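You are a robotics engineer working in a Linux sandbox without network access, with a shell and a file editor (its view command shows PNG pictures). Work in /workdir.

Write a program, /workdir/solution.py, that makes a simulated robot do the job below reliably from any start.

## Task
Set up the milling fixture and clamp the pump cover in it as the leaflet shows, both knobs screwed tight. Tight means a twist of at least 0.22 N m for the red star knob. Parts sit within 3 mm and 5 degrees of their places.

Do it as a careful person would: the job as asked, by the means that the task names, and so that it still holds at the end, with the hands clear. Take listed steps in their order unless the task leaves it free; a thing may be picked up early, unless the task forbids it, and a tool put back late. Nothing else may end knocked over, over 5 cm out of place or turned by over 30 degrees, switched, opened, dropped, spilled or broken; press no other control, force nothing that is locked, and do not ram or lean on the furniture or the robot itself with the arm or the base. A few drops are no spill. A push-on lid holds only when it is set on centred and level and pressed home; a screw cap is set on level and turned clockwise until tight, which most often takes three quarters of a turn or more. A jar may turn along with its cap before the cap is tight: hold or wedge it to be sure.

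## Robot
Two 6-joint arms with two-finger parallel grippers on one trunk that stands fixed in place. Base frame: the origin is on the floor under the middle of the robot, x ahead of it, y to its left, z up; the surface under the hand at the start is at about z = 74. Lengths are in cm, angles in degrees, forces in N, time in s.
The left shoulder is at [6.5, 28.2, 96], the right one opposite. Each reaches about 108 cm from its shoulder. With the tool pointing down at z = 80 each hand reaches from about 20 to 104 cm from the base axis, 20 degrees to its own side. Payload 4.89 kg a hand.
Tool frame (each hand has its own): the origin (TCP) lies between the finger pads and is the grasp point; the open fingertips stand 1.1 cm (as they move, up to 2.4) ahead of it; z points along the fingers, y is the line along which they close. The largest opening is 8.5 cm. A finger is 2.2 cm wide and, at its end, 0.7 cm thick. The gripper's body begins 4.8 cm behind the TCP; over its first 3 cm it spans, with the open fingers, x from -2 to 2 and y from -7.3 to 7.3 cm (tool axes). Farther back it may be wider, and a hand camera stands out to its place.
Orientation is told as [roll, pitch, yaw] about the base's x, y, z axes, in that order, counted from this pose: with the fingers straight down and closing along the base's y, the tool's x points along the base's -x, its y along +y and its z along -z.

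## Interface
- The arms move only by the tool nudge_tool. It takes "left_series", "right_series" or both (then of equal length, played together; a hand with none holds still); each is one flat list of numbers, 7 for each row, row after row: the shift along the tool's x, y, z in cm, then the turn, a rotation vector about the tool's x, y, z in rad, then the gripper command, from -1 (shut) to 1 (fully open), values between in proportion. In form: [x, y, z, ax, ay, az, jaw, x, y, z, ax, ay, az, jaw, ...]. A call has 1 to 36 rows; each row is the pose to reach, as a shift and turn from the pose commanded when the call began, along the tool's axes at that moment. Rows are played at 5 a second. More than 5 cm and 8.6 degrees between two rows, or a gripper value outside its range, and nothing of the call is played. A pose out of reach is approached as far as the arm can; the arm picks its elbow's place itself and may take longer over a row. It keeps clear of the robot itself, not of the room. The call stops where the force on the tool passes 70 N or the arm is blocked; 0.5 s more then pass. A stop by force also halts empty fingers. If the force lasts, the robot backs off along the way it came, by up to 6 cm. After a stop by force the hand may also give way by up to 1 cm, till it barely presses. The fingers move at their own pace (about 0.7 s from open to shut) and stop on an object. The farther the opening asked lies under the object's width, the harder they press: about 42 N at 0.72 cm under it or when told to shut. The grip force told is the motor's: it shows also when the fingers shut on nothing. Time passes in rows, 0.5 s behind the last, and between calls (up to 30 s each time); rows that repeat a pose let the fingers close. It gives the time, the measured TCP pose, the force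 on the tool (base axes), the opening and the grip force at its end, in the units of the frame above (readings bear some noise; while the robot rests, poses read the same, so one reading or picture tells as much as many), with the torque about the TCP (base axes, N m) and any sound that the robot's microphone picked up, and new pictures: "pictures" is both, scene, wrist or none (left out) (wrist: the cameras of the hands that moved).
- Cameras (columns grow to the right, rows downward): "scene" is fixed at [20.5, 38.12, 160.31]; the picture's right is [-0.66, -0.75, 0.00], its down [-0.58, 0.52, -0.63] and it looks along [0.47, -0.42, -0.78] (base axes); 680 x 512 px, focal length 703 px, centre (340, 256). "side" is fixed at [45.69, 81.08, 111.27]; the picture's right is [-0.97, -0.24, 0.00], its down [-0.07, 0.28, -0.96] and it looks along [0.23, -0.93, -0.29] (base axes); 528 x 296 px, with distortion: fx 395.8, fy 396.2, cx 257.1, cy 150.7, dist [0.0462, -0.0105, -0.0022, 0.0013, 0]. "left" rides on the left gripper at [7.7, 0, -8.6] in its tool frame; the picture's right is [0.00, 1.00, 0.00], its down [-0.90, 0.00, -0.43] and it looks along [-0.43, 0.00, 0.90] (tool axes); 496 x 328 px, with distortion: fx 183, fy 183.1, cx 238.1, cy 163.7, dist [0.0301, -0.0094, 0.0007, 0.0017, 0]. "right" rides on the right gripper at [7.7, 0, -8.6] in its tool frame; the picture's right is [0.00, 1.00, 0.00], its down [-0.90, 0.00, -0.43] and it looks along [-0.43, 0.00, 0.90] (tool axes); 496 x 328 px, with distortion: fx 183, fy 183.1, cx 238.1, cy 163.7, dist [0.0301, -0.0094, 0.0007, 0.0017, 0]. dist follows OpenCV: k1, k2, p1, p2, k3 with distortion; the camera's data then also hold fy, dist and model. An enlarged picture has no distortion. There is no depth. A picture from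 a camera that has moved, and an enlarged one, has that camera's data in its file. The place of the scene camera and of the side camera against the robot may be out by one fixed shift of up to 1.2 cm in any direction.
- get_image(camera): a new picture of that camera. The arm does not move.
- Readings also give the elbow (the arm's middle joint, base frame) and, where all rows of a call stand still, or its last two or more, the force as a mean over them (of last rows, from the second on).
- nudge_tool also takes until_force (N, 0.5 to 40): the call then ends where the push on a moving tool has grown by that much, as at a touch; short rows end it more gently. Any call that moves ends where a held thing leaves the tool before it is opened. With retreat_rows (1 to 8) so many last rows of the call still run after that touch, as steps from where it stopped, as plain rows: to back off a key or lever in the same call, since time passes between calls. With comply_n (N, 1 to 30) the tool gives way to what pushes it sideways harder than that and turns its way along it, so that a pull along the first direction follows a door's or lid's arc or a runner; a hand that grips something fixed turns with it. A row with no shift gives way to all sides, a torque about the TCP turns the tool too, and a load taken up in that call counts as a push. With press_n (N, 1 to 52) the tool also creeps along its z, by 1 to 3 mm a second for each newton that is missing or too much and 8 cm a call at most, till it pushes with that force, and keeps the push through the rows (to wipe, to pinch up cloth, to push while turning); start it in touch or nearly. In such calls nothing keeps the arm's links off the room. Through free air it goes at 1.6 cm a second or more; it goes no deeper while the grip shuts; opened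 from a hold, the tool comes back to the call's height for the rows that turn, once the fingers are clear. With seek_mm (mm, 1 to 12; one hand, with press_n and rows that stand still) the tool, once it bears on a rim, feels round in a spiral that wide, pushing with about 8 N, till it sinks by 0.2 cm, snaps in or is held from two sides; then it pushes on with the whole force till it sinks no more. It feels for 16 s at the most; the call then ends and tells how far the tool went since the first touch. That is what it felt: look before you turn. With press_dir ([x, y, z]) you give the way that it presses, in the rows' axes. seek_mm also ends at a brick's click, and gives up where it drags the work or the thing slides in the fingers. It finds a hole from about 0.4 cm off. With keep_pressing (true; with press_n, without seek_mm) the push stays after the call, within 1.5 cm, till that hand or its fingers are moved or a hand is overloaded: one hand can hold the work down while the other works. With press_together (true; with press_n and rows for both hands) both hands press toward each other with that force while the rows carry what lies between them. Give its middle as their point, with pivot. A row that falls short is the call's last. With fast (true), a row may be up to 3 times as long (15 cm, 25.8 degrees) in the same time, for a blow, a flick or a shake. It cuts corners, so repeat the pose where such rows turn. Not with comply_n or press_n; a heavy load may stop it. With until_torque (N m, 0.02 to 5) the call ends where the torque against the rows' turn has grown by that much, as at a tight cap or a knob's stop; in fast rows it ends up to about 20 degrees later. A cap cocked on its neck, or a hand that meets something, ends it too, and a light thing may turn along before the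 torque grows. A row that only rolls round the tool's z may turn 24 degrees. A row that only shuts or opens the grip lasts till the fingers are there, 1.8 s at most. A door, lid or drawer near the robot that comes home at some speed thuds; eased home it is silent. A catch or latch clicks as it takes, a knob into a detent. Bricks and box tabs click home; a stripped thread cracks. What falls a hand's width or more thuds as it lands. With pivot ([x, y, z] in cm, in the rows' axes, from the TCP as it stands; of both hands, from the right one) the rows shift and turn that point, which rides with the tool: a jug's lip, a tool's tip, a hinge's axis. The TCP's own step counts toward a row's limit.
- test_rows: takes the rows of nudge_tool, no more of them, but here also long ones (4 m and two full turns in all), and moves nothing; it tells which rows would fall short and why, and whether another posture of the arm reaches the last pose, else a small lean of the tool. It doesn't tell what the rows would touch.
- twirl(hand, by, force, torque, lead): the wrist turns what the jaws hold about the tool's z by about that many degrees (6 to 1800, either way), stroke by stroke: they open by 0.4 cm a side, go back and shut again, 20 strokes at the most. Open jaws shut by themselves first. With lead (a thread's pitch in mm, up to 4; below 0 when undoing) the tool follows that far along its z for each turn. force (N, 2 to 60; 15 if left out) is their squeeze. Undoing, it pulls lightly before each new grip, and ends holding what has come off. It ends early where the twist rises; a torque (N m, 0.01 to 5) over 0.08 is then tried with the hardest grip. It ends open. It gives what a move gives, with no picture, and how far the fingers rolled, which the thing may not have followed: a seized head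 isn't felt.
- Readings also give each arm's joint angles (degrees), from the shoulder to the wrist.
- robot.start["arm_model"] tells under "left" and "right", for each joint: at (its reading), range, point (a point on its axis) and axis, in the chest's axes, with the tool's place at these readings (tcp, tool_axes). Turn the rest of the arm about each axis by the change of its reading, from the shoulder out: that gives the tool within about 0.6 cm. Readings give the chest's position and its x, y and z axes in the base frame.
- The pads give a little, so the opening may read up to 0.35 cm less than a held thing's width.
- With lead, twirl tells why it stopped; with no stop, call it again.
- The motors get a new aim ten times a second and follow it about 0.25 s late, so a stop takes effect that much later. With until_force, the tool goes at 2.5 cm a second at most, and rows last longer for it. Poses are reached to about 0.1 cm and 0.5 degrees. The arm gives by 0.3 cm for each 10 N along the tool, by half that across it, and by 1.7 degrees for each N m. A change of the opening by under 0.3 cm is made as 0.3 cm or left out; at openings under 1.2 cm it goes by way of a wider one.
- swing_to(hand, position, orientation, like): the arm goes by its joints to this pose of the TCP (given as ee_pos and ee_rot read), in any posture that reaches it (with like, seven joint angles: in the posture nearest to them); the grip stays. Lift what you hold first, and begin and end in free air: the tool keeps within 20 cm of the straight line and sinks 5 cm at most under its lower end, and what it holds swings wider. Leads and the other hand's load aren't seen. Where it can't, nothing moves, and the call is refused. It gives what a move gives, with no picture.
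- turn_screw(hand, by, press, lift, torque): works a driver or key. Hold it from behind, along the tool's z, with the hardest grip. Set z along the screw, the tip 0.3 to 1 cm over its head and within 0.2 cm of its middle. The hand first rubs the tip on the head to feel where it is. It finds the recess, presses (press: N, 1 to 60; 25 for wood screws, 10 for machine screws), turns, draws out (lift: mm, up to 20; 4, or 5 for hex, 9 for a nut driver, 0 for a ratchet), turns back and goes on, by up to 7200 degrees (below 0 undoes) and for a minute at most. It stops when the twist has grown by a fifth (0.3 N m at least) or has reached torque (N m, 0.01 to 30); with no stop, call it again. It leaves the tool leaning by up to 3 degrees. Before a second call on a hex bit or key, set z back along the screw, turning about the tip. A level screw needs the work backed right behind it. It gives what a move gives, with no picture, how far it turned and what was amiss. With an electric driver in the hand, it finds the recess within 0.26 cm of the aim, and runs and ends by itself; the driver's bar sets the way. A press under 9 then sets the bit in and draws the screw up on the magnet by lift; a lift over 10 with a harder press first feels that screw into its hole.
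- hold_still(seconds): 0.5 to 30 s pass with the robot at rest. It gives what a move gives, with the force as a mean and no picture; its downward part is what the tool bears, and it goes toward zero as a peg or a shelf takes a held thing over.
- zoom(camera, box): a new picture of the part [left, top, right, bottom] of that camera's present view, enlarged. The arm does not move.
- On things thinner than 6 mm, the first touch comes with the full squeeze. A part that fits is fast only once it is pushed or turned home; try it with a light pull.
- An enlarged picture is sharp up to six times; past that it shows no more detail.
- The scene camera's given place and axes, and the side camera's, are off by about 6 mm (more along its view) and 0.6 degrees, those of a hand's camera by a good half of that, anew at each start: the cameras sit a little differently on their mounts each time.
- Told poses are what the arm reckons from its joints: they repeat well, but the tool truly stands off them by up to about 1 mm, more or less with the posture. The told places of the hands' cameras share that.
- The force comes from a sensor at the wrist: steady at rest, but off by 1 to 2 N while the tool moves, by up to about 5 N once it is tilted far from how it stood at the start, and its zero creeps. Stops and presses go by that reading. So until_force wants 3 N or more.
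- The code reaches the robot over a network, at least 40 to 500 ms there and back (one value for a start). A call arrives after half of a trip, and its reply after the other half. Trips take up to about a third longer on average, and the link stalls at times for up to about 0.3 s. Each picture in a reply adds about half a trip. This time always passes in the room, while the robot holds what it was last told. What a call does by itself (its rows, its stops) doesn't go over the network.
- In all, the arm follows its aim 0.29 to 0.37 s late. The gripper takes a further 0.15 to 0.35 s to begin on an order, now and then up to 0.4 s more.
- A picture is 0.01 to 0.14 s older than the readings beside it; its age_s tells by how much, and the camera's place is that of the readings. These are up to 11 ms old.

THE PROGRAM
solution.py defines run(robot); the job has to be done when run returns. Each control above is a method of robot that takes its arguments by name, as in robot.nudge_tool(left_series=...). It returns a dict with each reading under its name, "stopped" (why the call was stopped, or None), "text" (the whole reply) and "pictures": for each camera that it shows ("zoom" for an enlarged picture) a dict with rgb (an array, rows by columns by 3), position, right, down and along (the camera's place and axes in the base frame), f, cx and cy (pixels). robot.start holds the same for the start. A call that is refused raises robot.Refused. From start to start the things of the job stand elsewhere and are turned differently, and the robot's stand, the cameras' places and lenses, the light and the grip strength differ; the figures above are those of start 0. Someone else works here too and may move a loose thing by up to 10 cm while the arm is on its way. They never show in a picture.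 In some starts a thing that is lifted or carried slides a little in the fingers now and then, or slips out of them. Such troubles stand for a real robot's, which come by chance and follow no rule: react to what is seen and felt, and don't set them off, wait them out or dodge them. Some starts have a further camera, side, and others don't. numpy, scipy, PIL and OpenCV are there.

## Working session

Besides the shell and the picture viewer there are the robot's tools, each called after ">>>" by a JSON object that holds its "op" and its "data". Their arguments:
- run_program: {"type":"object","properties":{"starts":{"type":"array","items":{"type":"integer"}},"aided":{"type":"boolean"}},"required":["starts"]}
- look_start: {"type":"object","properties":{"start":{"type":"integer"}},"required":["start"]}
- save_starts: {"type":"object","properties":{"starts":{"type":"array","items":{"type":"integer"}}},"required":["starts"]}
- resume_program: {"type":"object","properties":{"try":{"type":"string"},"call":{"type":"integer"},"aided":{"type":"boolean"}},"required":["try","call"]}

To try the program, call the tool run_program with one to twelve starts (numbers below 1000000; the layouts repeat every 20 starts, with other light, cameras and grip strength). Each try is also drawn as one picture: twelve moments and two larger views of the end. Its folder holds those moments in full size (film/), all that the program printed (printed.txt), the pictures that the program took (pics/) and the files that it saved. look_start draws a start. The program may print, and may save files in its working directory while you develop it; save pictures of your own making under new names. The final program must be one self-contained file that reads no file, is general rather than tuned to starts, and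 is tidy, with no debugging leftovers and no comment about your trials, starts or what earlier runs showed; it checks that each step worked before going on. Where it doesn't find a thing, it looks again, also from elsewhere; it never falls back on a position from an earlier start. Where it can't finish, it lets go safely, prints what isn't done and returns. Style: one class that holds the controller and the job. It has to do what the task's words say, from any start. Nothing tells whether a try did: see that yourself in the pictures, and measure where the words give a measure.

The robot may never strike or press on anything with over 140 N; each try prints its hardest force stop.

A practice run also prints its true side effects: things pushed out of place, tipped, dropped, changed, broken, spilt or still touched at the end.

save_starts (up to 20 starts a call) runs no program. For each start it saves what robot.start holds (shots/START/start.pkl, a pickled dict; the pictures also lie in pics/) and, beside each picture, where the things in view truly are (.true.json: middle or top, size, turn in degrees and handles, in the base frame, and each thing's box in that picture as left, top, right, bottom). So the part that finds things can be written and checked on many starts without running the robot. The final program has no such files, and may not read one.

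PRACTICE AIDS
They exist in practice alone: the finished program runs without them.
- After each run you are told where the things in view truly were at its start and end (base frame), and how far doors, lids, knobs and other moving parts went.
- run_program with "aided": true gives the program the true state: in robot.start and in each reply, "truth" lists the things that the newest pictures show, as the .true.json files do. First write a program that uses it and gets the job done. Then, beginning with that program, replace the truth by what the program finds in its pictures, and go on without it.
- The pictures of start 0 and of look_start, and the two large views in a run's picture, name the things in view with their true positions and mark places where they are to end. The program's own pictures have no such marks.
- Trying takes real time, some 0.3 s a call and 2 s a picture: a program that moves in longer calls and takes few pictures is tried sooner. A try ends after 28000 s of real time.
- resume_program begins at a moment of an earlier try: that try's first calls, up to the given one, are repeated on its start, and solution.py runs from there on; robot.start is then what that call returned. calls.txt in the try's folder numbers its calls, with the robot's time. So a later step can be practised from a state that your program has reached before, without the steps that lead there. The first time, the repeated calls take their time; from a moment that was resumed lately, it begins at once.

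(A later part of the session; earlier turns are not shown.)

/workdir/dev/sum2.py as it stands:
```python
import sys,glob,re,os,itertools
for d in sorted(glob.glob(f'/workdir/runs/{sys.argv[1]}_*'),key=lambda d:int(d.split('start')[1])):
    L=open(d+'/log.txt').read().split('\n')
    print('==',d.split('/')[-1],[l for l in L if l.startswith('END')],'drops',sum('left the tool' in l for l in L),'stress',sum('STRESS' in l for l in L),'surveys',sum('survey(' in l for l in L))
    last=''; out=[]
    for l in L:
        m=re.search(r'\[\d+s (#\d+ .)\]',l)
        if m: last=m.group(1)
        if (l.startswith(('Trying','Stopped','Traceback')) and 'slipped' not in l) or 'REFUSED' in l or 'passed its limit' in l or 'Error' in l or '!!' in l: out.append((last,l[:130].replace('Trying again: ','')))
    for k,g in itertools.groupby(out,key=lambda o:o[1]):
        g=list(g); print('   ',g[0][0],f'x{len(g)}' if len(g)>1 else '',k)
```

>>> {"op": "run_program", "data": {"starts": [60,61,62,63,64,65,66,67,68,69,70,71]}}

```text
start 60: the program ran to its end; ended at 591 s after 265 calls; force stops 0; side effects: none; picture: runs/021_start60/film.png
truly, at the start (base frame, cm): rest pad middle [85.4, 23.2, 75.5], turned -165.0 degrees; heel post middle [63.5, 23.3, 76.3], turned 59.0 degrees; rest pad middle [79.3, 28.3, 75.5], turned -32.0 degrees; heel post middle [90.7, 26.5, 76.3], turned -26.0 degrees; large locating pin middle [87.2, 16.5, 76.3], turned 163.0 degrees; small locating pin middle [58.5, 23.7, 76.3], turned -96.0 degrees; aluminium pump cover middle [55.7, 11.9, 74.8], turned -177.0 degrees; strap clamp middle [56.2, -32.3, 74.6], turned 151.0 degrees; thick washer middle [73.5, -38.7, 74.4], turned 5.0 degrees; strap clamp middle [57.0,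 -9.4, 74.6], turned -165.0 degrees; thick washer middle [58.0, 5.1, 74.4], turned 26.0 degrees; red star knob middle [81.8, -19.0, 75.1], turned 77.0 degrees; red star knob middle [72.4, -15.0, 75.1], turned -71.0 degrees; white pin stand middle [71.5, 33.0, 75.0], turned -90.0 degrees
truly, at the end (base frame, cm): rest pad middle [72.5, 10.4, 77.5], turned -77.0 degrees; heel post middle [72.5, 16.8, 78.3], turned -34.0 degrees; rest pad middle [72.5, -0.4, 77.5], turned 53.0 degrees; heel post middle [72.5, -6.8, 78.3], turned -23.0 degrees; large locating pin middle [71.7, 7.0, 78.3], turned 86.0 degrees; small locating pin middle [73.4, 2.8, 78.3], turned -7.0 degrees; aluminium pump cover middle [72.4, 5.0, 79.8], turned -90.0 degrees; strap clamp middle [56.2, -32.3, 74.6], turned 151.0 degrees; thick washer middle [73.5, -38.7, 74.4], turned 5.0 degrees; strap clamp middle [57.0, -9.4, 74.6], turned -165.0 degrees; thick washer middle [58.0, 5.1, 74.4], turned 26.0 degrees; red star knob middle [81.8, -19.0, 75.1], turned 77.0 degrees; red star knob middle [72.4, -15.0, 75.1], turned -71.0 degrees; leaflet middle [101.2, -2.4, 87.3], turned -92.0 degrees; white pin stand middle [71.5, 33.0, 75.0], turned -90.0 degrees

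start 61: the program ran to its end; ended at 1315 s after 413 calls; force stops 0; side effects: none; picture: runs/021_start61/film.png
truly, at the start (base frame, cm): rest pad middle [76.9, 24.3, 75.5], turned 146.0 degrees; heel post middle [79.0, 29.3, 76.3], turned 22.0 degrees; rest pad middle [74.5, 6.2, 75.5], turned 42.0 degrees; heel post middle [43.7, 13.7, 76.3], turned -149.0 degrees; large locating pin middle [78.5, 12.5, 76.3], turned -170.0 degrees; small locating pin middle [48.2, 29.0, 76.3], turned -95.0 degrees; aluminium pump cover middle [47.1, -5.9, 74.8], turned -145.0 degrees; strap clamp middle [75.5, -3.9, 74.6], turned -52.0 degrees; thick washer middle [74.7, -19.6, 74.4], turned -74.0 degrees; strap clamp middle [63.3, -21.5, 74.6], turned 169.0 degrees; thick washer middle [71.0, -29.5, 74.4], turned -111.0 degrees; red star knob middle [82.3, -34.4, 75.1], turned 77.0 degrees; red star knob middle [69.5, -39.9, 75.1], turned -148.0 degrees; white pin stand middle [61.5, 28.0, 75.0], turned -90.0 degrees
truly, at the end (base frame, cm): rest pad middle [62.5, -5.3, 77.5], turned 34.0 degrees; heel post middle [79.0, 29.3, 76.3], turned 22.0 degrees; rest pad middle [62.5, 5.4, 77.5], turned -22.0 degrees; heel post middle [43.7, 13.7, 76.3], turned -149.0 degrees; large locating pin middle [61.7, 2.0, 78.3], turned 110.0 degrees; small locating pin middle [63.4, -2.1, 78.3], turned -9.0 degrees; aluminium pump cover middle [53.8, -2.8, 77.1], turned -119.0 degrees; strap clamp middle [75.5, -3.9, 74.6], turned -52.0 degrees; thick washer middle [74.7, -19.6, 74.4], turned -74.0 degrees; strap clamp middle [63.3, -21.5, 74.6], turned 169.0 degrees; thick washer middle [71.0, -29.5, 74.4], turned -111.0 degrees; red star knob middle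 [82.3, -34.4, 75.1], turned 77.0 degrees; red star knob middle [69.5, -39.9, 75.1], turned -148.0 degrees; white pin stand middle [61.5, 28.0, 75.0], turned -90.0 degrees

start 62: the program ran to its end; ended at 1303 s after 378 calls; force stops 0; side effects: none; picture: runs/021_start62/film.png
truly, at the start (base frame, cm): rest pad middle [80.9, 15.8, 75.5], turned -92.0 degrees; heel post middle [56.9, 32.5, 76.3], turned 69.0 degrees; rest pad middle [79.0, -11.1, 75.5], turned 122.0 degrees; heel post middle [83.4, 43.7, 76.3], turned 167.0 degrees; large locating pin middle [82.0, 27.9, 76.3], turned 86.0 degrees; small locating pin middle [76.0, 5.6, 76.3], turned 137.0 degrees; aluminium pump cover middle [52.8, -0.3, 74.8], turned -2.0 degrees; strap clamp middle [55.5, -34.3, 74.6], turned -86.0 degrees; thick washer middle [69.9, -34.0, 74.4], turned -23.0 degrees; strap clamp middle [58.6, -22.2, 74.6], turned 96.0 degrees; thick washer middle [51.5, -15.0, 74.4], turned 108.0 degrees; red star knob middle [73.9, -26.3, 75.1], turned 60.0 degrees; red star knob middle [69.4, -40.6, 75.1], turned -168.0 degrees; white pin stand middle [66.5, 28.0, 75.0], turned -90.0 degrees
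truly, at the end (base frame, cm): rest pad middle [67.5, 5.4, 77.5], turned 179.0 degrees; heel post middle [56.9, 32.5, 76.3], turned 69.0 degrees; rest pad middle [67.5, -5.4, 77.5], turned 146.0 degrees; heel post middle [83.4, 43.7, 76.3], turned 167.0 degrees; large locating pin middle [66.7, 2.0, 78.3], turned 172.0 degrees; small locating pin middle [68.4, -2.2, 78.3], turned 52.0 degrees; aluminium pump cover middle [51.6, -1.0, 74.8], turned -97.0 degrees; strap clamp middle [55.5, -34.3, 74.6], turned -86.0 degrees; thick washer middle [69.9, -34.0, 74.4], turned -23.0 degrees; strap clamp middle [58.6, -22.2, 74.6], turned 96.0 degrees; thick washer middle [51.5, -15.0, 74.4], turned 108.0 degrees; red star knob middle [73.9, -26.3, 75.1], turned 60.0 degrees; red star knob middle [69.4, -40.6, 75.1], turned -168.0 degrees; leaflet middle [98.0, 1.3, 87.3], turned -88.0 degrees; white pin stand middle [66.5, 28.0, 75.0], turned -90.0 degrees

start 63: the program ran to its end; ended at 1305 s after 370 calls; force stops 0; side effects: none; picture: runs/021_start63/film.png
truly, at the start (base frame, cm): rest pad middle [41.8, 8.3, 75.5], turned 167.0 degrees; heel post middle [69.0, 11.0, 74.9], turned -50.0 degrees; rest pad middle [71.3, 17.9, 75.5], turned 93.0 degrees; heel post middle [42.7, -1.8, 76.3], turned 160.0 degrees; large locating pin middle [69.7, 43.2, 76.3], turned -158.0 degrees; small locating pin middle [37.9, 3.7, 76.3], turned 144.0 degrees; aluminium pump cover middle [47.0, -24.4, 74.8], turned 151.0 degrees; strap clamp middle [61.1, -32.2, 74.6], turned -114.0 degrees; thick washer middle [71.1, -5.8, 74.4], turned -73.0 degrees; strap clamp middle [51.2, -41.5, 74.6], turned 93.0 degrees; thick washer middle [76.6,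 -38.2, 74.4], turned -180.0 degrees; red star knob middle [36.3, -25.8, 75.1], turned 19.0 degrees; red star knob middle [57.4, -41.7, 75.1], turned 77.0 degrees; white pin stand middle [56.5, 28.0, 75.0], turned -90.0 degrees; leaflet middle [88.7, 4.8, 87.3], turned -83.0 degrees
truly, at the end (base frame, cm): rest pad middle [57.5, 5.4, 77.5], turned 104.0 degrees; heel post middle [69.0, 11.0, 74.9], turned -50.0 degrees; rest pad middle [57.5, -5.4, 77.5], turned 11.0 degrees; heel post middle [42.7, -1.8, 76.3], turned 160.0 degrees; large locating pin middle [56.7, 2.0, 78.3], turned -82.0 degrees; small locating pin middle [58.4, -2.2, 78.3], turned 88.0 degrees; aluminium pump cover middle [71.5, -11.9, 75.2], turned -98.0 degrees; strap clamp middle [61.1, -32.2, 74.6], turned -114.0 degrees; thick washer middle [75.0, -4.9, 74.4], turned -57.0 degrees; strap clamp middle [51.2, -41.5, 74.6], turned 93.0 degrees; thick washer middle [76.6, -38.2, 74.4], turned -180.0 degrees; red star knob middle [36.3, -25.8, 75.1], turned 19.0 degrees; red star knob middle [57.4, -41.7, 75.1], turned 77.0 degrees; white pin stand middle [56.5, 28.0, 75.0], turned -90.0 degrees

start 64: the program ran to its end; ended at 1139 s after 398 calls; force stops 0; side effects: none; picture: runs/021_start64/film.png
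truly, at the start (base frame, cm): rest pad middle [70.4, 13.5, 75.5], turned 92.0 degrees; heel post middle [39.4, 5.5, 76.3], turned -123.0 degrees; rest pad middle [69.9, 25.7, 75.5], turned 128.0 degrees; heel post middle [48.9, 5.5, 76.3], turned 72.0 degrees; large locating pin middle [72.3, 2.2, 76.3], turned -145.0 degrees; small locating pin middle [36.9, 32.6, 76.3], turned -118.0 degrees; aluminium pump cover middle [36.4, -7.6, 74.8], turned -84.0 degrees; strap clamp middle [61.9, -41.2, 74.6], turned 158.0 degrees; thick washer middle [71.9, -8.6, 74.4], turned -7.0 degrees; strap clamp middle [63.6, -30.0, 74.6], turned 88.0 degrees; thick washer middle [47.9, -24.4, 74.4], turned 143.0 degrees; red star knob middle [63.6, -20.3, 75.1], turned 38.0 degrees; red star knob middle [48.2, -8.1, 75.1], turned 121.0 degrees; white pin stand middle [56.5, 28.0, 75.0], turned -90.0 degrees; leaflet middle [90.2, 3.1, 87.3], turned -91.0 degrees
truly, at the end (base frame, cm): rest pad middle [57.5, 5.4, 77.5], turned 23.0 degrees; heel post middle [39.4, 5.5, 76.3], turned -123.0 degrees; rest pad middle [57.5, -5.4, 77.5], turned -144.0 degrees; heel post middle [59.3, 11.7, 78.3], turned 95.0 degrees; large locating pin middle [56.7, 2.0, 78.3], turned 147.0 degrees; small locating pin middle [58.4, -2.2, 78.3], turned -30.0 degrees; aluminium pump cover middle [57.6, 0.0, 79.8], turned -90.0 degrees; strap clamp middle [61.9, -41.2, 74.6], turned 158.0 degrees; thick washer middle [71.9, -8.6, 74.4], turned -7.0 degrees; strap clamp middle [63.6, -30.0, 74.6], turned 88.0 degrees; thick washer middle [47.9, -24.4, 74.4], turned 143.0 degrees; red star knob middle [63.6, -20.3, 75.1], turned 38.0 degrees; red star knob middle [48.2, -8.1, 75.1], turned 121.0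 degrees; white pin stand middle [56.5, 28.0, 75.0], turned -90.0 degrees

start 65: the program ran to its end; ended at 788 s after 234 calls; force stops 0; side effects: none; picture: runs/021_start65/film.png
truly, at the start (base frame, cm): rest pad middle [80.8, 32.8, 75.5], turned -39.0 degrees; heel post middle [61.4, 42.3, 76.3], turned -11.0 degrees; rest pad middle [77.3, 22.8, 75.5], turned -118.0 degrees; heel post middle [59.7, 29.6, 76.3], turned -64.0 degrees; large locating pin middle [59.6, 23.9, 76.3], turned -156.0 degrees; small locating pin middle [80.7, 28.5, 76.3], turned -5.0 degrees; aluminium pump cover middle [54.8, 11.5, 74.8], turned 156.0 degrees; strap clamp middle [81.6, -35.1, 74.6], turned -23.0 degrees; thick washer middle [73.5, -22.6, 74.4], turned -54.0 degrees; strap clamp middle [89.7, -11.2, 74.6], turned 170.0 degrees; thick washer middle [83.9, 2.2, 74.4], turned 72.0 degrees; red star knob middle [87.6, -26.7, 75.1], turned -97.0 degrees; red star knob middle [59.8, -9.1, 75.1], turned 75.0 degrees; white pin stand middle [71.5, 33.0, 75.0], turned -90.0 degrees
truly, at the end (base frame, cm): rest pad middle [72.5, -0.4, 77.5], turned -29.0 degrees; heel post middle [61.4, 42.3, 76.3], turned -11.0 degrees; rest pad middle [72.5, 10.4, 77.5], turned -135.0 degrees; heel post middle [59.7, 29.6, 76.3], turned -64.0 degrees; large locating pin middle [71.6, 6.9, 78.4], turned 122.0 degrees; small locating pin middle [73.4, 2.8, 78.3], turned -89.0 degrees; aluminium pump cover middle [70.5, 5.0, 79.2], turned -143.0 degrees; strap clamp middle [81.6, -35.1, 74.6], turned -23.0 degrees; thick washer middle [73.5, -22.6, 74.4], turned -54.0 degrees; strap clamp middle [89.7, -11.2, 74.6], turned 170.0 degrees; thick washer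 middle [83.9, 2.2, 74.4], turned 72.0 degrees; red star knob middle [87.6, -26.7, 75.1], turned -97.0 degrees; red star knob middle [59.8, -9.1, 75.1], turned 75.0 degrees; white pin stand middle [71.5, 33.0, 75.0], turned -90.0 degrees

start 66: the program ran to its end; ended at 1302 s after 414 calls; force stops 0; side effects: none; picture: runs/021_start66/film.png
truly, at the start (base frame, cm): rest pad middle [86.0, 22.1, 75.5], turned -174.0 degrees; heel post middle [62.8, 25.1, 76.3], turned -165.0 degrees; rest pad middle [49.4, 4.6, 75.5], turned 26.0 degrees; heel post middle [82.8, 30.2, 76.3], turned -24.0 degrees; large locating pin middle [81.1, 36.3, 76.3], turned 177.0 degrees; small locating pin middle [56.8, 25.7, 76.3], turned 13.0 degrees; aluminium pump cover middle [57.5, 13.2, 74.8], turned 81.0 degrees; strap clamp middle [54.8, -7.7, 74.6], turned -74.0 degrees; thick washer middle [65.4, -38.7, 74.4], turned -64.0 degrees; strap clamp middle [79.7, -33.4, 74.6], turned 117.0 degrees; thick washer middle [86.1, -7.0, 74.4], turned -69.0 degrees; red star knob middle [74.9, -25.1, 75.1], turned 119.0 degrees; red star knob middle [52.5, -19.1, 75.1], turned 179.0 degrees; white pin stand middle [71.5, 28.0, 75.0], turned -90.0 degrees
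truly, at the end (base frame, cm): rest pad middle [72.5, 5.4, 77.5], turned 97.0 degrees; heel post middle [62.8, 25.1, 76.3], turned -165.0 degrees; rest pad middle [72.5, -5.4, 77.5], turned -56.0 degrees; heel post middle [82.8, 30.2, 76.3], turned -24.0 degrees; large locating pin middle [71.7, 2.0, 78.3], turned -100.0 degrees; small locating pin middle [73.4, -2.2, 78.3], turned -75.0 degrees; aluminium pump cover middle [56.1, -0.1, 75.5], turned 97.0 degrees; strap clamp middle [54.8, -7.7, 74.6], turned -74.0 degrees; thick washer middle [65.4, -38.7, 74.4], turned -64.0 degrees; strap clamp middle [79.7, -33.4, 74.6], turned 117.0 degrees; thick washer middle [86.1, -7.0, 74.4], turned -69.0 degrees; red star knob middle [74.9, -25.1, 75.1], turned 119.0 degrees; red star knob middle [52.5, -19.1, 75.1], turned 179.0 degrees; white pin stand middle [71.5, 28.0, 75.0], turned -90.0 degrees

start 67: the program ran to its end; ended at 1263 s after 430 calls; force stops 0; side effects: none; picture: runs/021_start67/film.png
truly, at the start (base frame, cm): rest pad middle [62.6, 34.7, 75.5], turned 160.0 degrees; heel post middle [44.7, 8.5, 76.3], turned -126.0 degrees; rest pad middle [76.1, 11.7, 75.5], turned -97.0 degrees; heel post middle [55.5, 11.3, 76.3], turned 176.0 degrees; large locating pin middle [63.1, 8.1, 75.2], turned -4.0 degrees; small locating pin middle [50.2, 32.0, 76.3], turned 175.0 degrees; aluminium pump cover middle [45.8, -3.7, 74.8], turned 134.0 degrees; strap clamp middle [74.1, -31.0, 74.6], turned 164.0 degrees; thick washer middle [46.7, -26.9, 74.4], turned -72.0 degrees; strap clamp middle [72.5, -40.2, 74.6], turned -21.0 degrees; thick washer middle [45.7, -40.4, 74.4], turned 23.0 degrees; red star knob middle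 [58.2, -33.7, 75.1], turned -24.0 degrees; red star knob middle [65.0, -41.4, 75.1], turned -89.0 degrees; white pin stand middle [61.5, 18.0, 75.0], turned -90.0 degrees
truly, at the end (base frame, cm): rest pad middle [62.5, -15.4, 77.5], turned -111.0 degrees; heel post middle [44.7, 8.5, 76.3], turned -126.0 degrees; rest pad middle [62.5, -4.6, 77.5], turned -148.0 degrees; heel post middle [55.5, 11.3, 76.3], turned 176.0 degrees; large locating pin middle [61.7, -8.0, 78.3], turned 44.0 degrees; small locating pin middle [63.4, -12.1, 78.3], turned -104.0 degrees; aluminium pump cover middle [58.5, -10.8, 78.8], turned -87.0 degrees; strap clamp middle [74.1, -31.0, 74.6], turned 164.0 degrees; thick washer middle [46.7, -26.9, 74.4], turned -72.0 degrees; strap clamp middle [72.5, -40.2, 74.6], turned -21.0 degrees; thick washer middle [45.7, -40.4, 74.4], turned 23.0 degrees; red star knob middle [58.2, -33.7, 75.1], turned -24.0 degrees; red star knob middle [65.0, -41.4, 75.1], turned -89.0 degrees; white pin stand middle [61.5, 18.0, 75.0], turned -90.0 degrees

start 68: the program ran to its end; ended at 1314 s after 362 calls; force stops 0; side effects: none; picture: runs/021_start68/film.png
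truly, at the start (base frame, cm): rest pad middle [92.1, 18.8, 75.5], turned 15.0 degrees; heel post middle [78.1, 38.1, 76.3], turned -27.0 degrees; rest pad middle [61.7, -15.0, 75.5], turned 75.0 degrees; heel post middle [88.8, 10.7, 76.3], turned -145.0 degrees; large locating pin middle [80.7, 32.6, 76.3], turned -103.0 degrees; small locating pin middle [61.2, 16.1, 76.3], turned 64.0 degrees; aluminium pump cover middle [55.2, 4.8, 74.8], turned -82.0 degrees; strap clamp middle [87.8, -23.6, 74.6], turned -116.0 degrees; thick washer middle [50.5, -42.0, 74.4], turned -18.0 degrees; strap clamp middle [67.4, -37.6, 74.6], turned 106.0 degrees; thick washer middle [59.5, -8.5, 74.4], turned 50.0 degrees; red star knob middle [84.4, -11.4, 75.1], turned 143.0 degrees; red star knob middle [95.6, -40.7, 75.1], turned 21.0 degrees; white pin stand middle [71.5, 23.0, 75.0], turned -90.0 degrees
truly, at the end (base frame, cm): rest pad middle [72.5, -10.4, 77.5], turned -72.0 degrees; heel post middle [78.1, 38.1, 76.3], turned -27.0 degrees; rest pad middle [72.5, 0.4, 77.5], turned 159.0 degrees; heel post middle [88.8, 10.7, 76.3], turned -145.0 degrees; large locating pin middle [71.7, -3.0, 78.3], turned 169.0 degrees; small locating pin middle [73.4, -7.2, 78.3], turned -20.0 degrees; aluminium pump cover middle [67.1, -7.1, 79.9], turned -88.0 degrees; strap clamp middle [87.8, -23.6, 74.6], turned -116.0 degrees; thick washer middle [50.5, -42.0, 74.4], turned -18.0 degrees; strap clamp middle [67.4, -37.6, 74.6], turned 106.0 degrees; thick washer middle [56.3, -8.5, 74.4], turned 46.0 degrees; red star knob middle [84.4, -11.4, 75.1], turned 143.0 degrees; red star knob middle [95.6, -40.7, 75.1], turned 21.0 degrees; white pin stand middle [71.5, 23.0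, 75.0], turned -90.0 degrees

start 69: the program ran to its end; ended at 1340 s after 401 calls; force stops 0; side effects: none; picture: runs/021_start69/film.png
truly, at the start (base frame, cm): rest pad middle [41.1, 14.6, 75.5], turned -133.0 degrees; heel post middle [40.0, 7.8, 76.3], turned -67.0 degrees; rest pad middle [61.4, 24.4, 75.5], turned -165.0 degrees; heel post middle [51.4, 41.3, 76.3], turned 170.0 degrees; large locating pin middle [60.6, -7.0, 76.3], turned -95.0 degrees; small locating pin middle [69.5, 5.2, 76.3], turned -176.0 degrees; aluminium pump cover middle [36.0, -5.2, 74.8], turned 128.0 degrees; strap clamp middle [61.6, -29.4, 74.6], turned -168.0 degrees; thick washer middle [47.8, -39.3, 74.4], turned 110.0 degrees; strap clamp middle [42.2, -29.3, 74.6], turned 169.0 degrees; thick washer middle [30.0, -16.0, 74.4], turned 24.0 degrees; red star knob middle [36.3, -20.7, 75.1], turned 136.0 degrees; red star knob middle [37.9, -34.8, 75.1], turned 4.0 degrees; white pin stand middle [49.5, 25.8, 75.0], turned -86.0 degrees; leaflet middle [83.4, -1.7, 87.3], turned -95.0 degrees
truly, at the end (base frame, cm): rest pad middle [52.5, 0.5, 77.5], turned 148.0 degrees; heel post middle [40.0, 7.8, 76.3], turned -67.0 degrees; rest pad middle [52.5, -10.3, 77.5], turned -145.0 degrees; heel post middle [51.4, 41.3, 76.3], turned 170.0 degrees; large locating pin middle [51.7, -3.0, 78.3], turned -11.0 degrees; small locating pin middle [53.4, -7.2, 78.3], turned 118.0 degrees; aluminium pump cover middle [68.3, -9.3, 74.8], turned -107.0 degrees; strap clamp middle [61.6, -29.4, 74.6], turned -168.0 degrees; thick washer middle [47.8, -39.3, 74.4], turned 110.0 degrees; strap clamp middle [42.2, -29.3, 74.6], turned 169.0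 degrees; thick washer middle [30.0, -16.0, 74.4], turned 24.0 degrees; red star knob middle [36.3, -20.7, 75.1], turned 136.0 degrees; red star knob middle [37.9, -34.8, 75.1], turned 4.0 degrees; white pin stand middle [49.5, 25.8, 75.0], turned -86.0 degrees

start 70: the program ran to its end; ended at 1246 s after 472 calls; force stops 0; side effects: none; picture: runs/021_start70/film.png
truly, at the start (base frame, cm): rest pad middle [53.8, 30.0, 75.5], turned -167.0 degrees; heel post middle [67.7, 19.9, 76.3], turned -134.0 degrees; rest pad middle [45.4, 7.4, 75.5], turned 12.0 degrees; heel post middle [50.0, 9.9, 76.3], turned -174.0 degrees; large locating pin middle [56.5, 32.6, 76.3], turned 114.0 degrees; small locating pin middle [53.8, -4.4, 76.3], turned -102.0 degrees; aluminium pump cover middle [45.9, -22.1, 74.8], turned -120.0 degrees; strap clamp middle [68.1, -33.4, 74.6], turned -39.0 degrees; thick washer middle [48.7, -6.5, 74.4], turned -170.0 degrees; strap clamp middle [80.9, -38.0, 74.6], turned -68.0 degrees; thick washer middle [53.0, -46.3, 74.4], turned -27.0 degrees; red star knob middle [68.6, -20.7, 75.1], turned 37.0 degrees; red star knob middle [62.1, -45.4, 75.1], turned -136.0 degrees; white pin stand middle [66.4, 31.1, 75.0], turned -85.0 degrees; leaflet middle [89.4, 7.0, 87.3], turned -94.0 degrees
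truly, at the end (base frame, cm): rest pad middle [62.5, -5.4, 77.5], turned 124.0 degrees; heel post middle [62.5, 11.8, 78.3], turned -175.0 degrees; rest pad middle [62.5, 5.4, 77.5], turned -61.0 degrees; heel post middle [57.1, -24.0, 76.3], turned 124.0 degrees; large locating pin middle [61.7, 2.0, 78.3], turned 25.0 degrees; small locating pin middle [63.4, -2.2, 78.3], turned -16.0 degrees; aluminium pump cover middle [62.5, 0.0, 79.8], turned -90.0 degrees; strap clamp middle [68.1, -33.4, 74.6], turned -39.0 degrees; thick washer middle [48.7, -6.5, 74.4], turned -170.0 degrees; strap clamp middle [80.9, -38.0, 74.6], turned -68.0 degrees; thick washer middle [53.0, -46.3, 74.4], turned -27.0 degrees; red star knob middle [68.6, -20.7, 75.1], turned 37.0 degrees; red star knob middle [62.1, -45.4, 75.1], turned -136.0 degrees; white pin stand middle [66.4, 31.1, 75.0], turned -85.0 degrees; leaflet middle [89.4, 7.0, 87.3], turned -94.0 degrees

start 71: the program ran to its end; ended at 1338 s after 392 calls; force stops 0; side effects: none; picture: runs/021_start71/film.png
truly, at the start (base frame, cm): rest pad middle [69.8, 15.4, 75.5], turned -123.0 degrees; heel post middle [64.0, 18.9, 76.3], turned -6.0 degrees; rest pad middle [63.1, 38.9, 75.5], turned -59.0 degrees; heel post middle [45.3, 37.0, 76.3], turned -90.0 degrees; large locating pin middle [71.0, 25.8, 76.3], turned 136.0 degrees; small locating pin middle [70.2, 5.2, 76.3], turned 82.0 degrees; aluminium pump cover middle [43.1, 13.5, 74.8], turned -115.0 degrees; strap clamp middle [39.9, -1.3, 74.6], turned 83.0 degrees; thick washer middle [58.9, -23.0, 74.4], turned 128.0 degrees; strap clamp middle [70.7, -8.7, 74.6], turned 68.0 degrees; thick washer middle [53.7,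 -22.0, 74.4], turned -122.0 degrees; red star knob middle [42.9, -30.1, 75.1], turned 63.0 degrees; red star knob middle [48.7, -20.6, 75.1], turned -80.0 degrees; leaflet middle [88.7, -7.2, 87.3], turned -96.0 degrees; white pin stand middle [56.5, 28.0, 75.0], turned -90.0 degrees
truly, at the end (base frame, cm): rest pad middle [57.5, 5.4, 77.5], turned 157.0 degrees; heel post middle [64.0, 18.9, 76.3], turned -6.0 degrees; rest pad middle [57.5, -5.4, 77.5], turned 20.0 degrees; heel post middle [45.3, 37.0, 76.3], turned -90.0 degrees; large locating pin middle [56.7, 2.0, 78.3], turned 48.0 degrees; small locating pin middle [58.4, -2.2, 78.3], turned 16.0 degrees; aluminium pump cover middle [40.1, -7.0, 75.6], turned -86.0 degrees; strap clamp middle [39.1, -1.4, 74.6], turned 99.0 degrees; thick washer middle [59.2, -23.1, 74.4], turned 129.0 degrees; strap clamp middle [70.7, -8.7, 74.6], turned 68.0 degrees; thick washer middle [52.5, -23.1, 74.4], turned -68.0 degrees; red star knob middle [42.9, -30.1, 75.1], turned 63.0 degrees; red star knob middle [48.7, -20.6, 75.1], turned -80.0 degrees; leaflet middle [88.7, -7.2, 87.3], turned -96.0 degrees; white pin stand middle [56.5, 28.0, 75.0], turned -90.0 degrees
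```

```bash
cd /workdir && python3 dev/sum2.py 021 | cut -c1-220 | head -150
```

```text
== 021_start60 ['END t 590.5 calls 262 cpu 104'] drops 3 stress 3 surveys 1
    #262 l  Stopped: steps done
== 021_start61 ['END t 1315.3 calls 412 cpu 753'] drops 3 stress 1 surveys 1
    #204 l x3 the pump cover is no longer where it was.
    #412 r  Stopped: time up
== 021_start62 ['END t 1302.6 calls 377 cpu 852'] drops 3 stress 1 surveys 1
    #227 l x6 the pump cover is no longer where it was.
    #377 r  Stopped: time up
== 021_start63 ['END t 1304.8 calls 368 cpu 910'] drops 2 stress 2 surveys 1
    #174 l  the pump cover is no longer where it was.
    #186 r  the pump cover is not as it was seen before.
    #194 r x4 the pump cover is no longer where it was.
    #368 l  Stopped: time up
== 021_start64 ['END t 1139.1 calls 395 cpu 428'] drops 3 stress 3 surveys 1
    #231 l x17 the hands cannot get at the heel post.
    #391 l  Stopped: the heel post (left) could not be fitted.
== 021_start65 ['END t 787.1 calls 233 cpu 414'] drops 2 stress 1 surveys 4
    #161 r  the pump cover is no longer where it was.
    #233 r  Stopped: NOT FOUND pump cover
== 021_start66 ['END t 1302.0 calls 412 cpu 562'] drops 2 stress 2 surveys 1
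    #138 r  the pump cover is no longer where it was.
    #163 l  the fingers did not get hold of the pump cover.
    #403 l  Stopped: the pump cover (middle) could not be fitted.
== 021_start67 ['END t 1263.1 calls 429 cpu 556'] drops 3 stress 1 surveys 1
    #245 r x19 the hands cannot get at the pump cover.
    #425 r  Stopped: the pump cover (middle) could not be fitted.
== 021_start68 ['END t 1314.1 calls 359 cpu 758'] drops 3 stress 3 surveys 1
    #218 l x5 the pump cover is no longer where it was.
    #267 r x2 the pump cover is not as it was seen before.
    #359 l  Stopped: time up
== 021_start69 ['END t 1339.6 calls 399 cpu 1539'] drops 4 stress 2 surveys 1
    #95 l  the rest pad is not as it was seen before.
    #271 r x11 the pump cover is no longer where it was.
    #372 r  the pump cover is not as it was seen before.
    #380 r x2 the pump cover is no longer where it was.
    #399 l  Stopped: time up
== 021_start70 ['END t 1246.0 calls 469 cpu 343'] drops 3 stress 3 surveys 1
    #161 r  the pump cover is not as it was seen before.
    #168 r  the pump cover is no longer where it was.
    #294 l x18 the hands cannot get at the heel post.
    #465 r  Stopped: the heel post (right) could not be fitted.
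== 021_start71 ['END t 1337.5 calls 388 cpu 787'] drops 4 stress 4 surveys 1
    #148 r x4 the pump cover is no longer where it was.
    #388 r  Stopped: time up
```

```bash
cd /workdir && cat dev/lg.py; cat /tmp/p.py; cat /tmp/o.py; cat dev/tail.py | head -150
```

```text
import sys,re,glob
# compact log: lg.py run [from to]
for d in sorted(glob.glob(f'/workdir/runs/{sys.argv[1]}*')):
    L=open(d+'/log.txt').read().split('\n'); print('==',d)
    lo,hi=(int(sys.argv[2]),int(sys.argv[3])) if len(sys.argv)>3 else (0,10**6); n=0; V='-v' in sys.argv
    for l in L:
        m=re.search(r'#(\d+)',l); n=int(m.group(1)) if m else n
        if not lo<=n<=hi: continue
        if not V and (re.search(r'look_over|recover\(|square_straps|attempt\(|put_down|set_down|check_hold\(\) -> True|insert\(|^      <|screw_down|calibrate',l) and not re.search(r'clutter [1-9]',l) or l.startswith('      #') and 'STRESS' not in l and 'press_n' not in l and 'limit' not in l): continue
        l=re.sub(r'inspect\(<.*?>\) ->','inspect',l); l=re.sub(r'take\(<.*?>, <.*?>\) -> None','take',l); l=re.sub(r'\[\d+s ','[',l); l=re.sub(r' +',' ',l).replace(': the held thing left the tool','')
        if 'slipped out' in l: continue
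        print(l[:170])
exec(open('/workdir/dev/replay.py').read())
import cv2,numpy as np
def grab(run,n,k=2):
    tape=pickle.load(open(f'/workdir/runs/{run}/tape.pkl','rb'))
    z=[(i,t) for i,t in enumerate(tape) if t[0]=='zoom' and i<=n][-k:]
    return [(f'{run[4:]} #{i}',cv2.imdecode(t[2]['pictures']['zoom']['rgb'],-1)) for i,t in z]
if __name__=='__main__':
    a=[]
    for s in sys.argv[2:]:
        r,n,*k=s.split(':'); a+=grab(f'{sys.argv[1]}_start{r}',int(n),*map(int,k))
    sheet([i for _,i in a],'/tmp/s.png',3,[n for n,_ in a],0.75)
exec(open('/workdir/dev/replay.py').read())
import time
def state(run,n):
    "job state of an older run at proxy call n, moved into the present code"
    load_code(run); J0,P0=replay(run,n)
    load_code(); tape=pickle.load(open(f'/workdir/runs/{run}/tape.pkl','rb'))
    P=_Proxy(None,tape,0); J=FixtureJob(P); kinds={k.name:k for k in (*KINDS,LUMP)}
    for k,v in vars(J0).items():
        if k not in ('robot','view_of','survey','find_fixture'): setattr(J,k,v)
    for s in J.loose: s.kind=kinds[s.kind.name]
    J.fitted={s.name:s for s in LEAFLET if s.name in J0.fitted}
    J.reaches=lambda tool,spare=0: overreach(J.hand,shift(0,0,8)@tool)<-spare
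    return J


# ================= DEV TAIL =================
import pickle as _pk, time as _time, traceback as _tb, os as _os
np.set_printoptions(precision=2, suppress=True, linewidth=200)
REPLAY = None  # (folder, calls)
STRESS = 0.0
SNAP = None
OVER = 0.3
STEPS = 99
DROPS = 99
SEED = 0
ONLY = ''
TMAX = 1e9


def _strip(r):
    r = dict(r)
    r['pictures'] = {k: {a: (cv2.imencode('.png', b)[1] if a == 'rgb' else b) for a, b in v.items()} for k, v in (r.get('pictures') or {}).items()}
    return r


def _unstrip(r):
    r = dict(r)
    r['pictures'] = {k: {a: (cv2.imdecode(b, -1) if a == 'rgb' else b) for a, b in v.items()} for k, v in r['pictures'].items()}
    return r


class _Proxy:
    def __init__(self, robot, tape=None, upto=0):
        self.r, self.tape, self.upto = robot, tape, upto
        self.Refused = robot.Refused if robot else type('Refused', (Exception,), {})
        self.start = _unstrip(tape[0][2]) if tape else robot.start
        self.log = [('start', {}, _strip(self.start))]
        self.t = 0
        self.n = 0
        self.armed = False
        self.rng = np.random.default_rng(SEED + int(self.start['pictures']['left']['rgb'].sum()))
        self.extra = 0

    def drop(self, kw):
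        self.armed = False
        key = next(k for k in kw if k.endswith('series'))
        rows = np.array(kw[key]).reshape(-1, 7)
        if len(kw) > 1 or len(rows) < 8:
            return self.r.nudge_tool(**kw)
        k = int(self.rng.integers(2, min(len(rows) - 3, 11)))
        at = apply(inverse(self.job.plate), apply(self.job.aim[self.job.hand], rows[:-3, :3]))
        over = np.flatnonzero((np.abs(at[:, 0]) < 17) & (np.abs(at[:, 1]) < 9))
        if self.rng.random() < OVER and len(over) and over.max() > 3:
            k = int(self.rng.choice(over[over > 2]))
        self.extra += 1
        rows = rows[:k + 4].copy()
        rows[k:, 6] = min((self.w + 1.5) / 4.25 - 1, 1)
        self.r.nudge_tool(**{key: rows.ravel().tolist()})
        r = self.r.nudge_tool(**{key: [0, 0, 0, 0, 0, 0, -1] * 2})
        r['stopped'] = f'STRESS row {k}: the held thing left the tool'
        return r

    def __getattr__(self, name):
        def call(**kw):
            self.n += 1
            if self.tape and self.n <= self.upto:
                nm, k0, r = self.tape[self.n]
                assert nm == name, (self.n, nm, name)
                for k in kw:
                    if k.endswith('series') or k == 'box':
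                        if k not in k0 or len(k0[k]) != len(kw[k]) or np.abs(np.array(k0[k]) - kw[k]).max() > (2 if k == 'box' else .05):
                            print('   !! replay differs at', self.n, name)
                if isinstance(r, str):
                    self.log.append((name, kw, r))
                    raise self.Refused(r)
                r = _unstrip(r)
            else:
                if self.r is None:
                    raise SystemExit(f'end of tape at {self.n} {name}')
                try:
                    r = self.drop(kw) if name == 'nudge_tool' and self.armed else getattr(self.r, name)(**kw)
                except self.Refused as e:
                    print('   REFUSED', name, e)
                    self.log.append((name, kw, str(e)))
                    raise
            self.log.append((name, kw, _strip(r)))
            self.t = r.get('t', self.t)
            if name == 'nudge_tool':
                h = 'left' if 'left_series' in kw else 'right'
                extra = {k: v for k, v in kw.items() if not k.endswith('series')}
                heard = [x for x in r['text'].split('\n') if x.startswith('heard')]
                if extra or r['stopped'] or heard:
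                    print(f"      #{self.n} {extra} rows {len(kw[h + '_series']) // 7} pos {r[h + '_ee_pos']} F {r[h + '_wrist_force']} Tz {r[h + '_ft_torque'][2]} w {r[h + '_gripper_width']} {(r['stopped'] or '')[:90]} {heard or ''}")
            return r
        return call


def _d(x):
    if isinstance(x, SimpleNamespace):
        if hasattr(x, 'quality'):
            return f"<{x.kind.name} {x.middle} tilt {tilt_of(x.pose):.0f} yaw {yaw_of(x.pose):.0f} q {x.quality:.2f}>"
        if hasattr(x, 'purpose'):
            return f"<grip {x.purpose} at {x.tool[:3, 3]} lean {lean_of(x.tool):.0f} yaw {yaw_of(x.tool @ DOWN):.0f} pitch {x.pitch:.0f} w {x.width:.1f} cost {x.cost:.1f}>"
        return getattr(x, 'name', 'ns')
    if isinstance(x, np.ndarray) and x.shape == (4, 4):
        return f"<{x[:3, 3]} tilt {tilt_of(x):.1f} yaw {yaw_of(x):.1f}>"
    return str(x)


def _trace(name, after=None, before=False):
    f = getattr(FixtureJob, name)

    def g(self, *a, **k):
        head = f"{name}({', '.join(_d(x) for x in a)})"
        if before:
            print(f"[{self.robot.t:.0f}s #{self.robot.n} {self.hand[0]}] {head} ...")
        r = f(self, *a, **k)
        if not before or after:
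            print(f"  [{self.robot.t:.0f}s #{self.robot.n} {self.hand[0]}] {head} -> {_d(r)}", after(self, a, r) if after else '')
        return r
    setattr(FixtureJob, name, g)


for _n in ('attempt', 'recover', 'set_down', 'screw_down', 'drag', 'comb', 'square_straps'):
    _trace(_n, before=True)
for _n in ('calibrate', 'inspect', 'put_down_pose', 'on_seat', 'thread_takes'):
    _trace(_n)
_trace('look_over', lambda s, a, r: f'clutter {s.clutter.sum() * .04:.0f}')
_trace('survey', lambda s, a, r: '\n      ' + '\n      '.join(_d(x) for x in s.loose))
_trace('check_hold', lambda s, a, r: _d(s.held.hold))
def _took(s, a, r):
    s.robot.armed, s.robot.w = s.robot.rng.random() < STRESS and s.robot.extra < DROPS and (not ONLY or s.held.purpose == 'fit' and s.held.kind.name.split()[-1] in ONLY), s.width()
    return _d(s.held)


_trace('take', _took)
_trace('insert', lambda s, a, r: f'height {s.height_over_seat(a[0]):.2f}')
_trace('screw_down', lambda s, a, r: f'Tz {s.reading("ft_torque")}')


import zlib as _z
_KEYS = 'hue mounts mount_error aim readings opening hand last_seen table plates green ground'.split()
_snaps = {}
_locate, _pending, _search = FixtureJob.locate, FixtureJob.pending, FixtureJob.search


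def _snap(self, todo):
    d = {k: getattr(self, k) for k in _KEYS}
    d['loose'] = [(s.kind.name, s.pose, s.quality) for s in self.loose]
    d['t'] = self.robot.t
    d['fitted'] = [i for i, s in enumerate(LEAFLET) if s.name in self.fitted]
    real = self.robot.n + self.robot.extra + self.robot.base
    _snaps[real] = _z.compress(_pk.dumps(d), 1)
```

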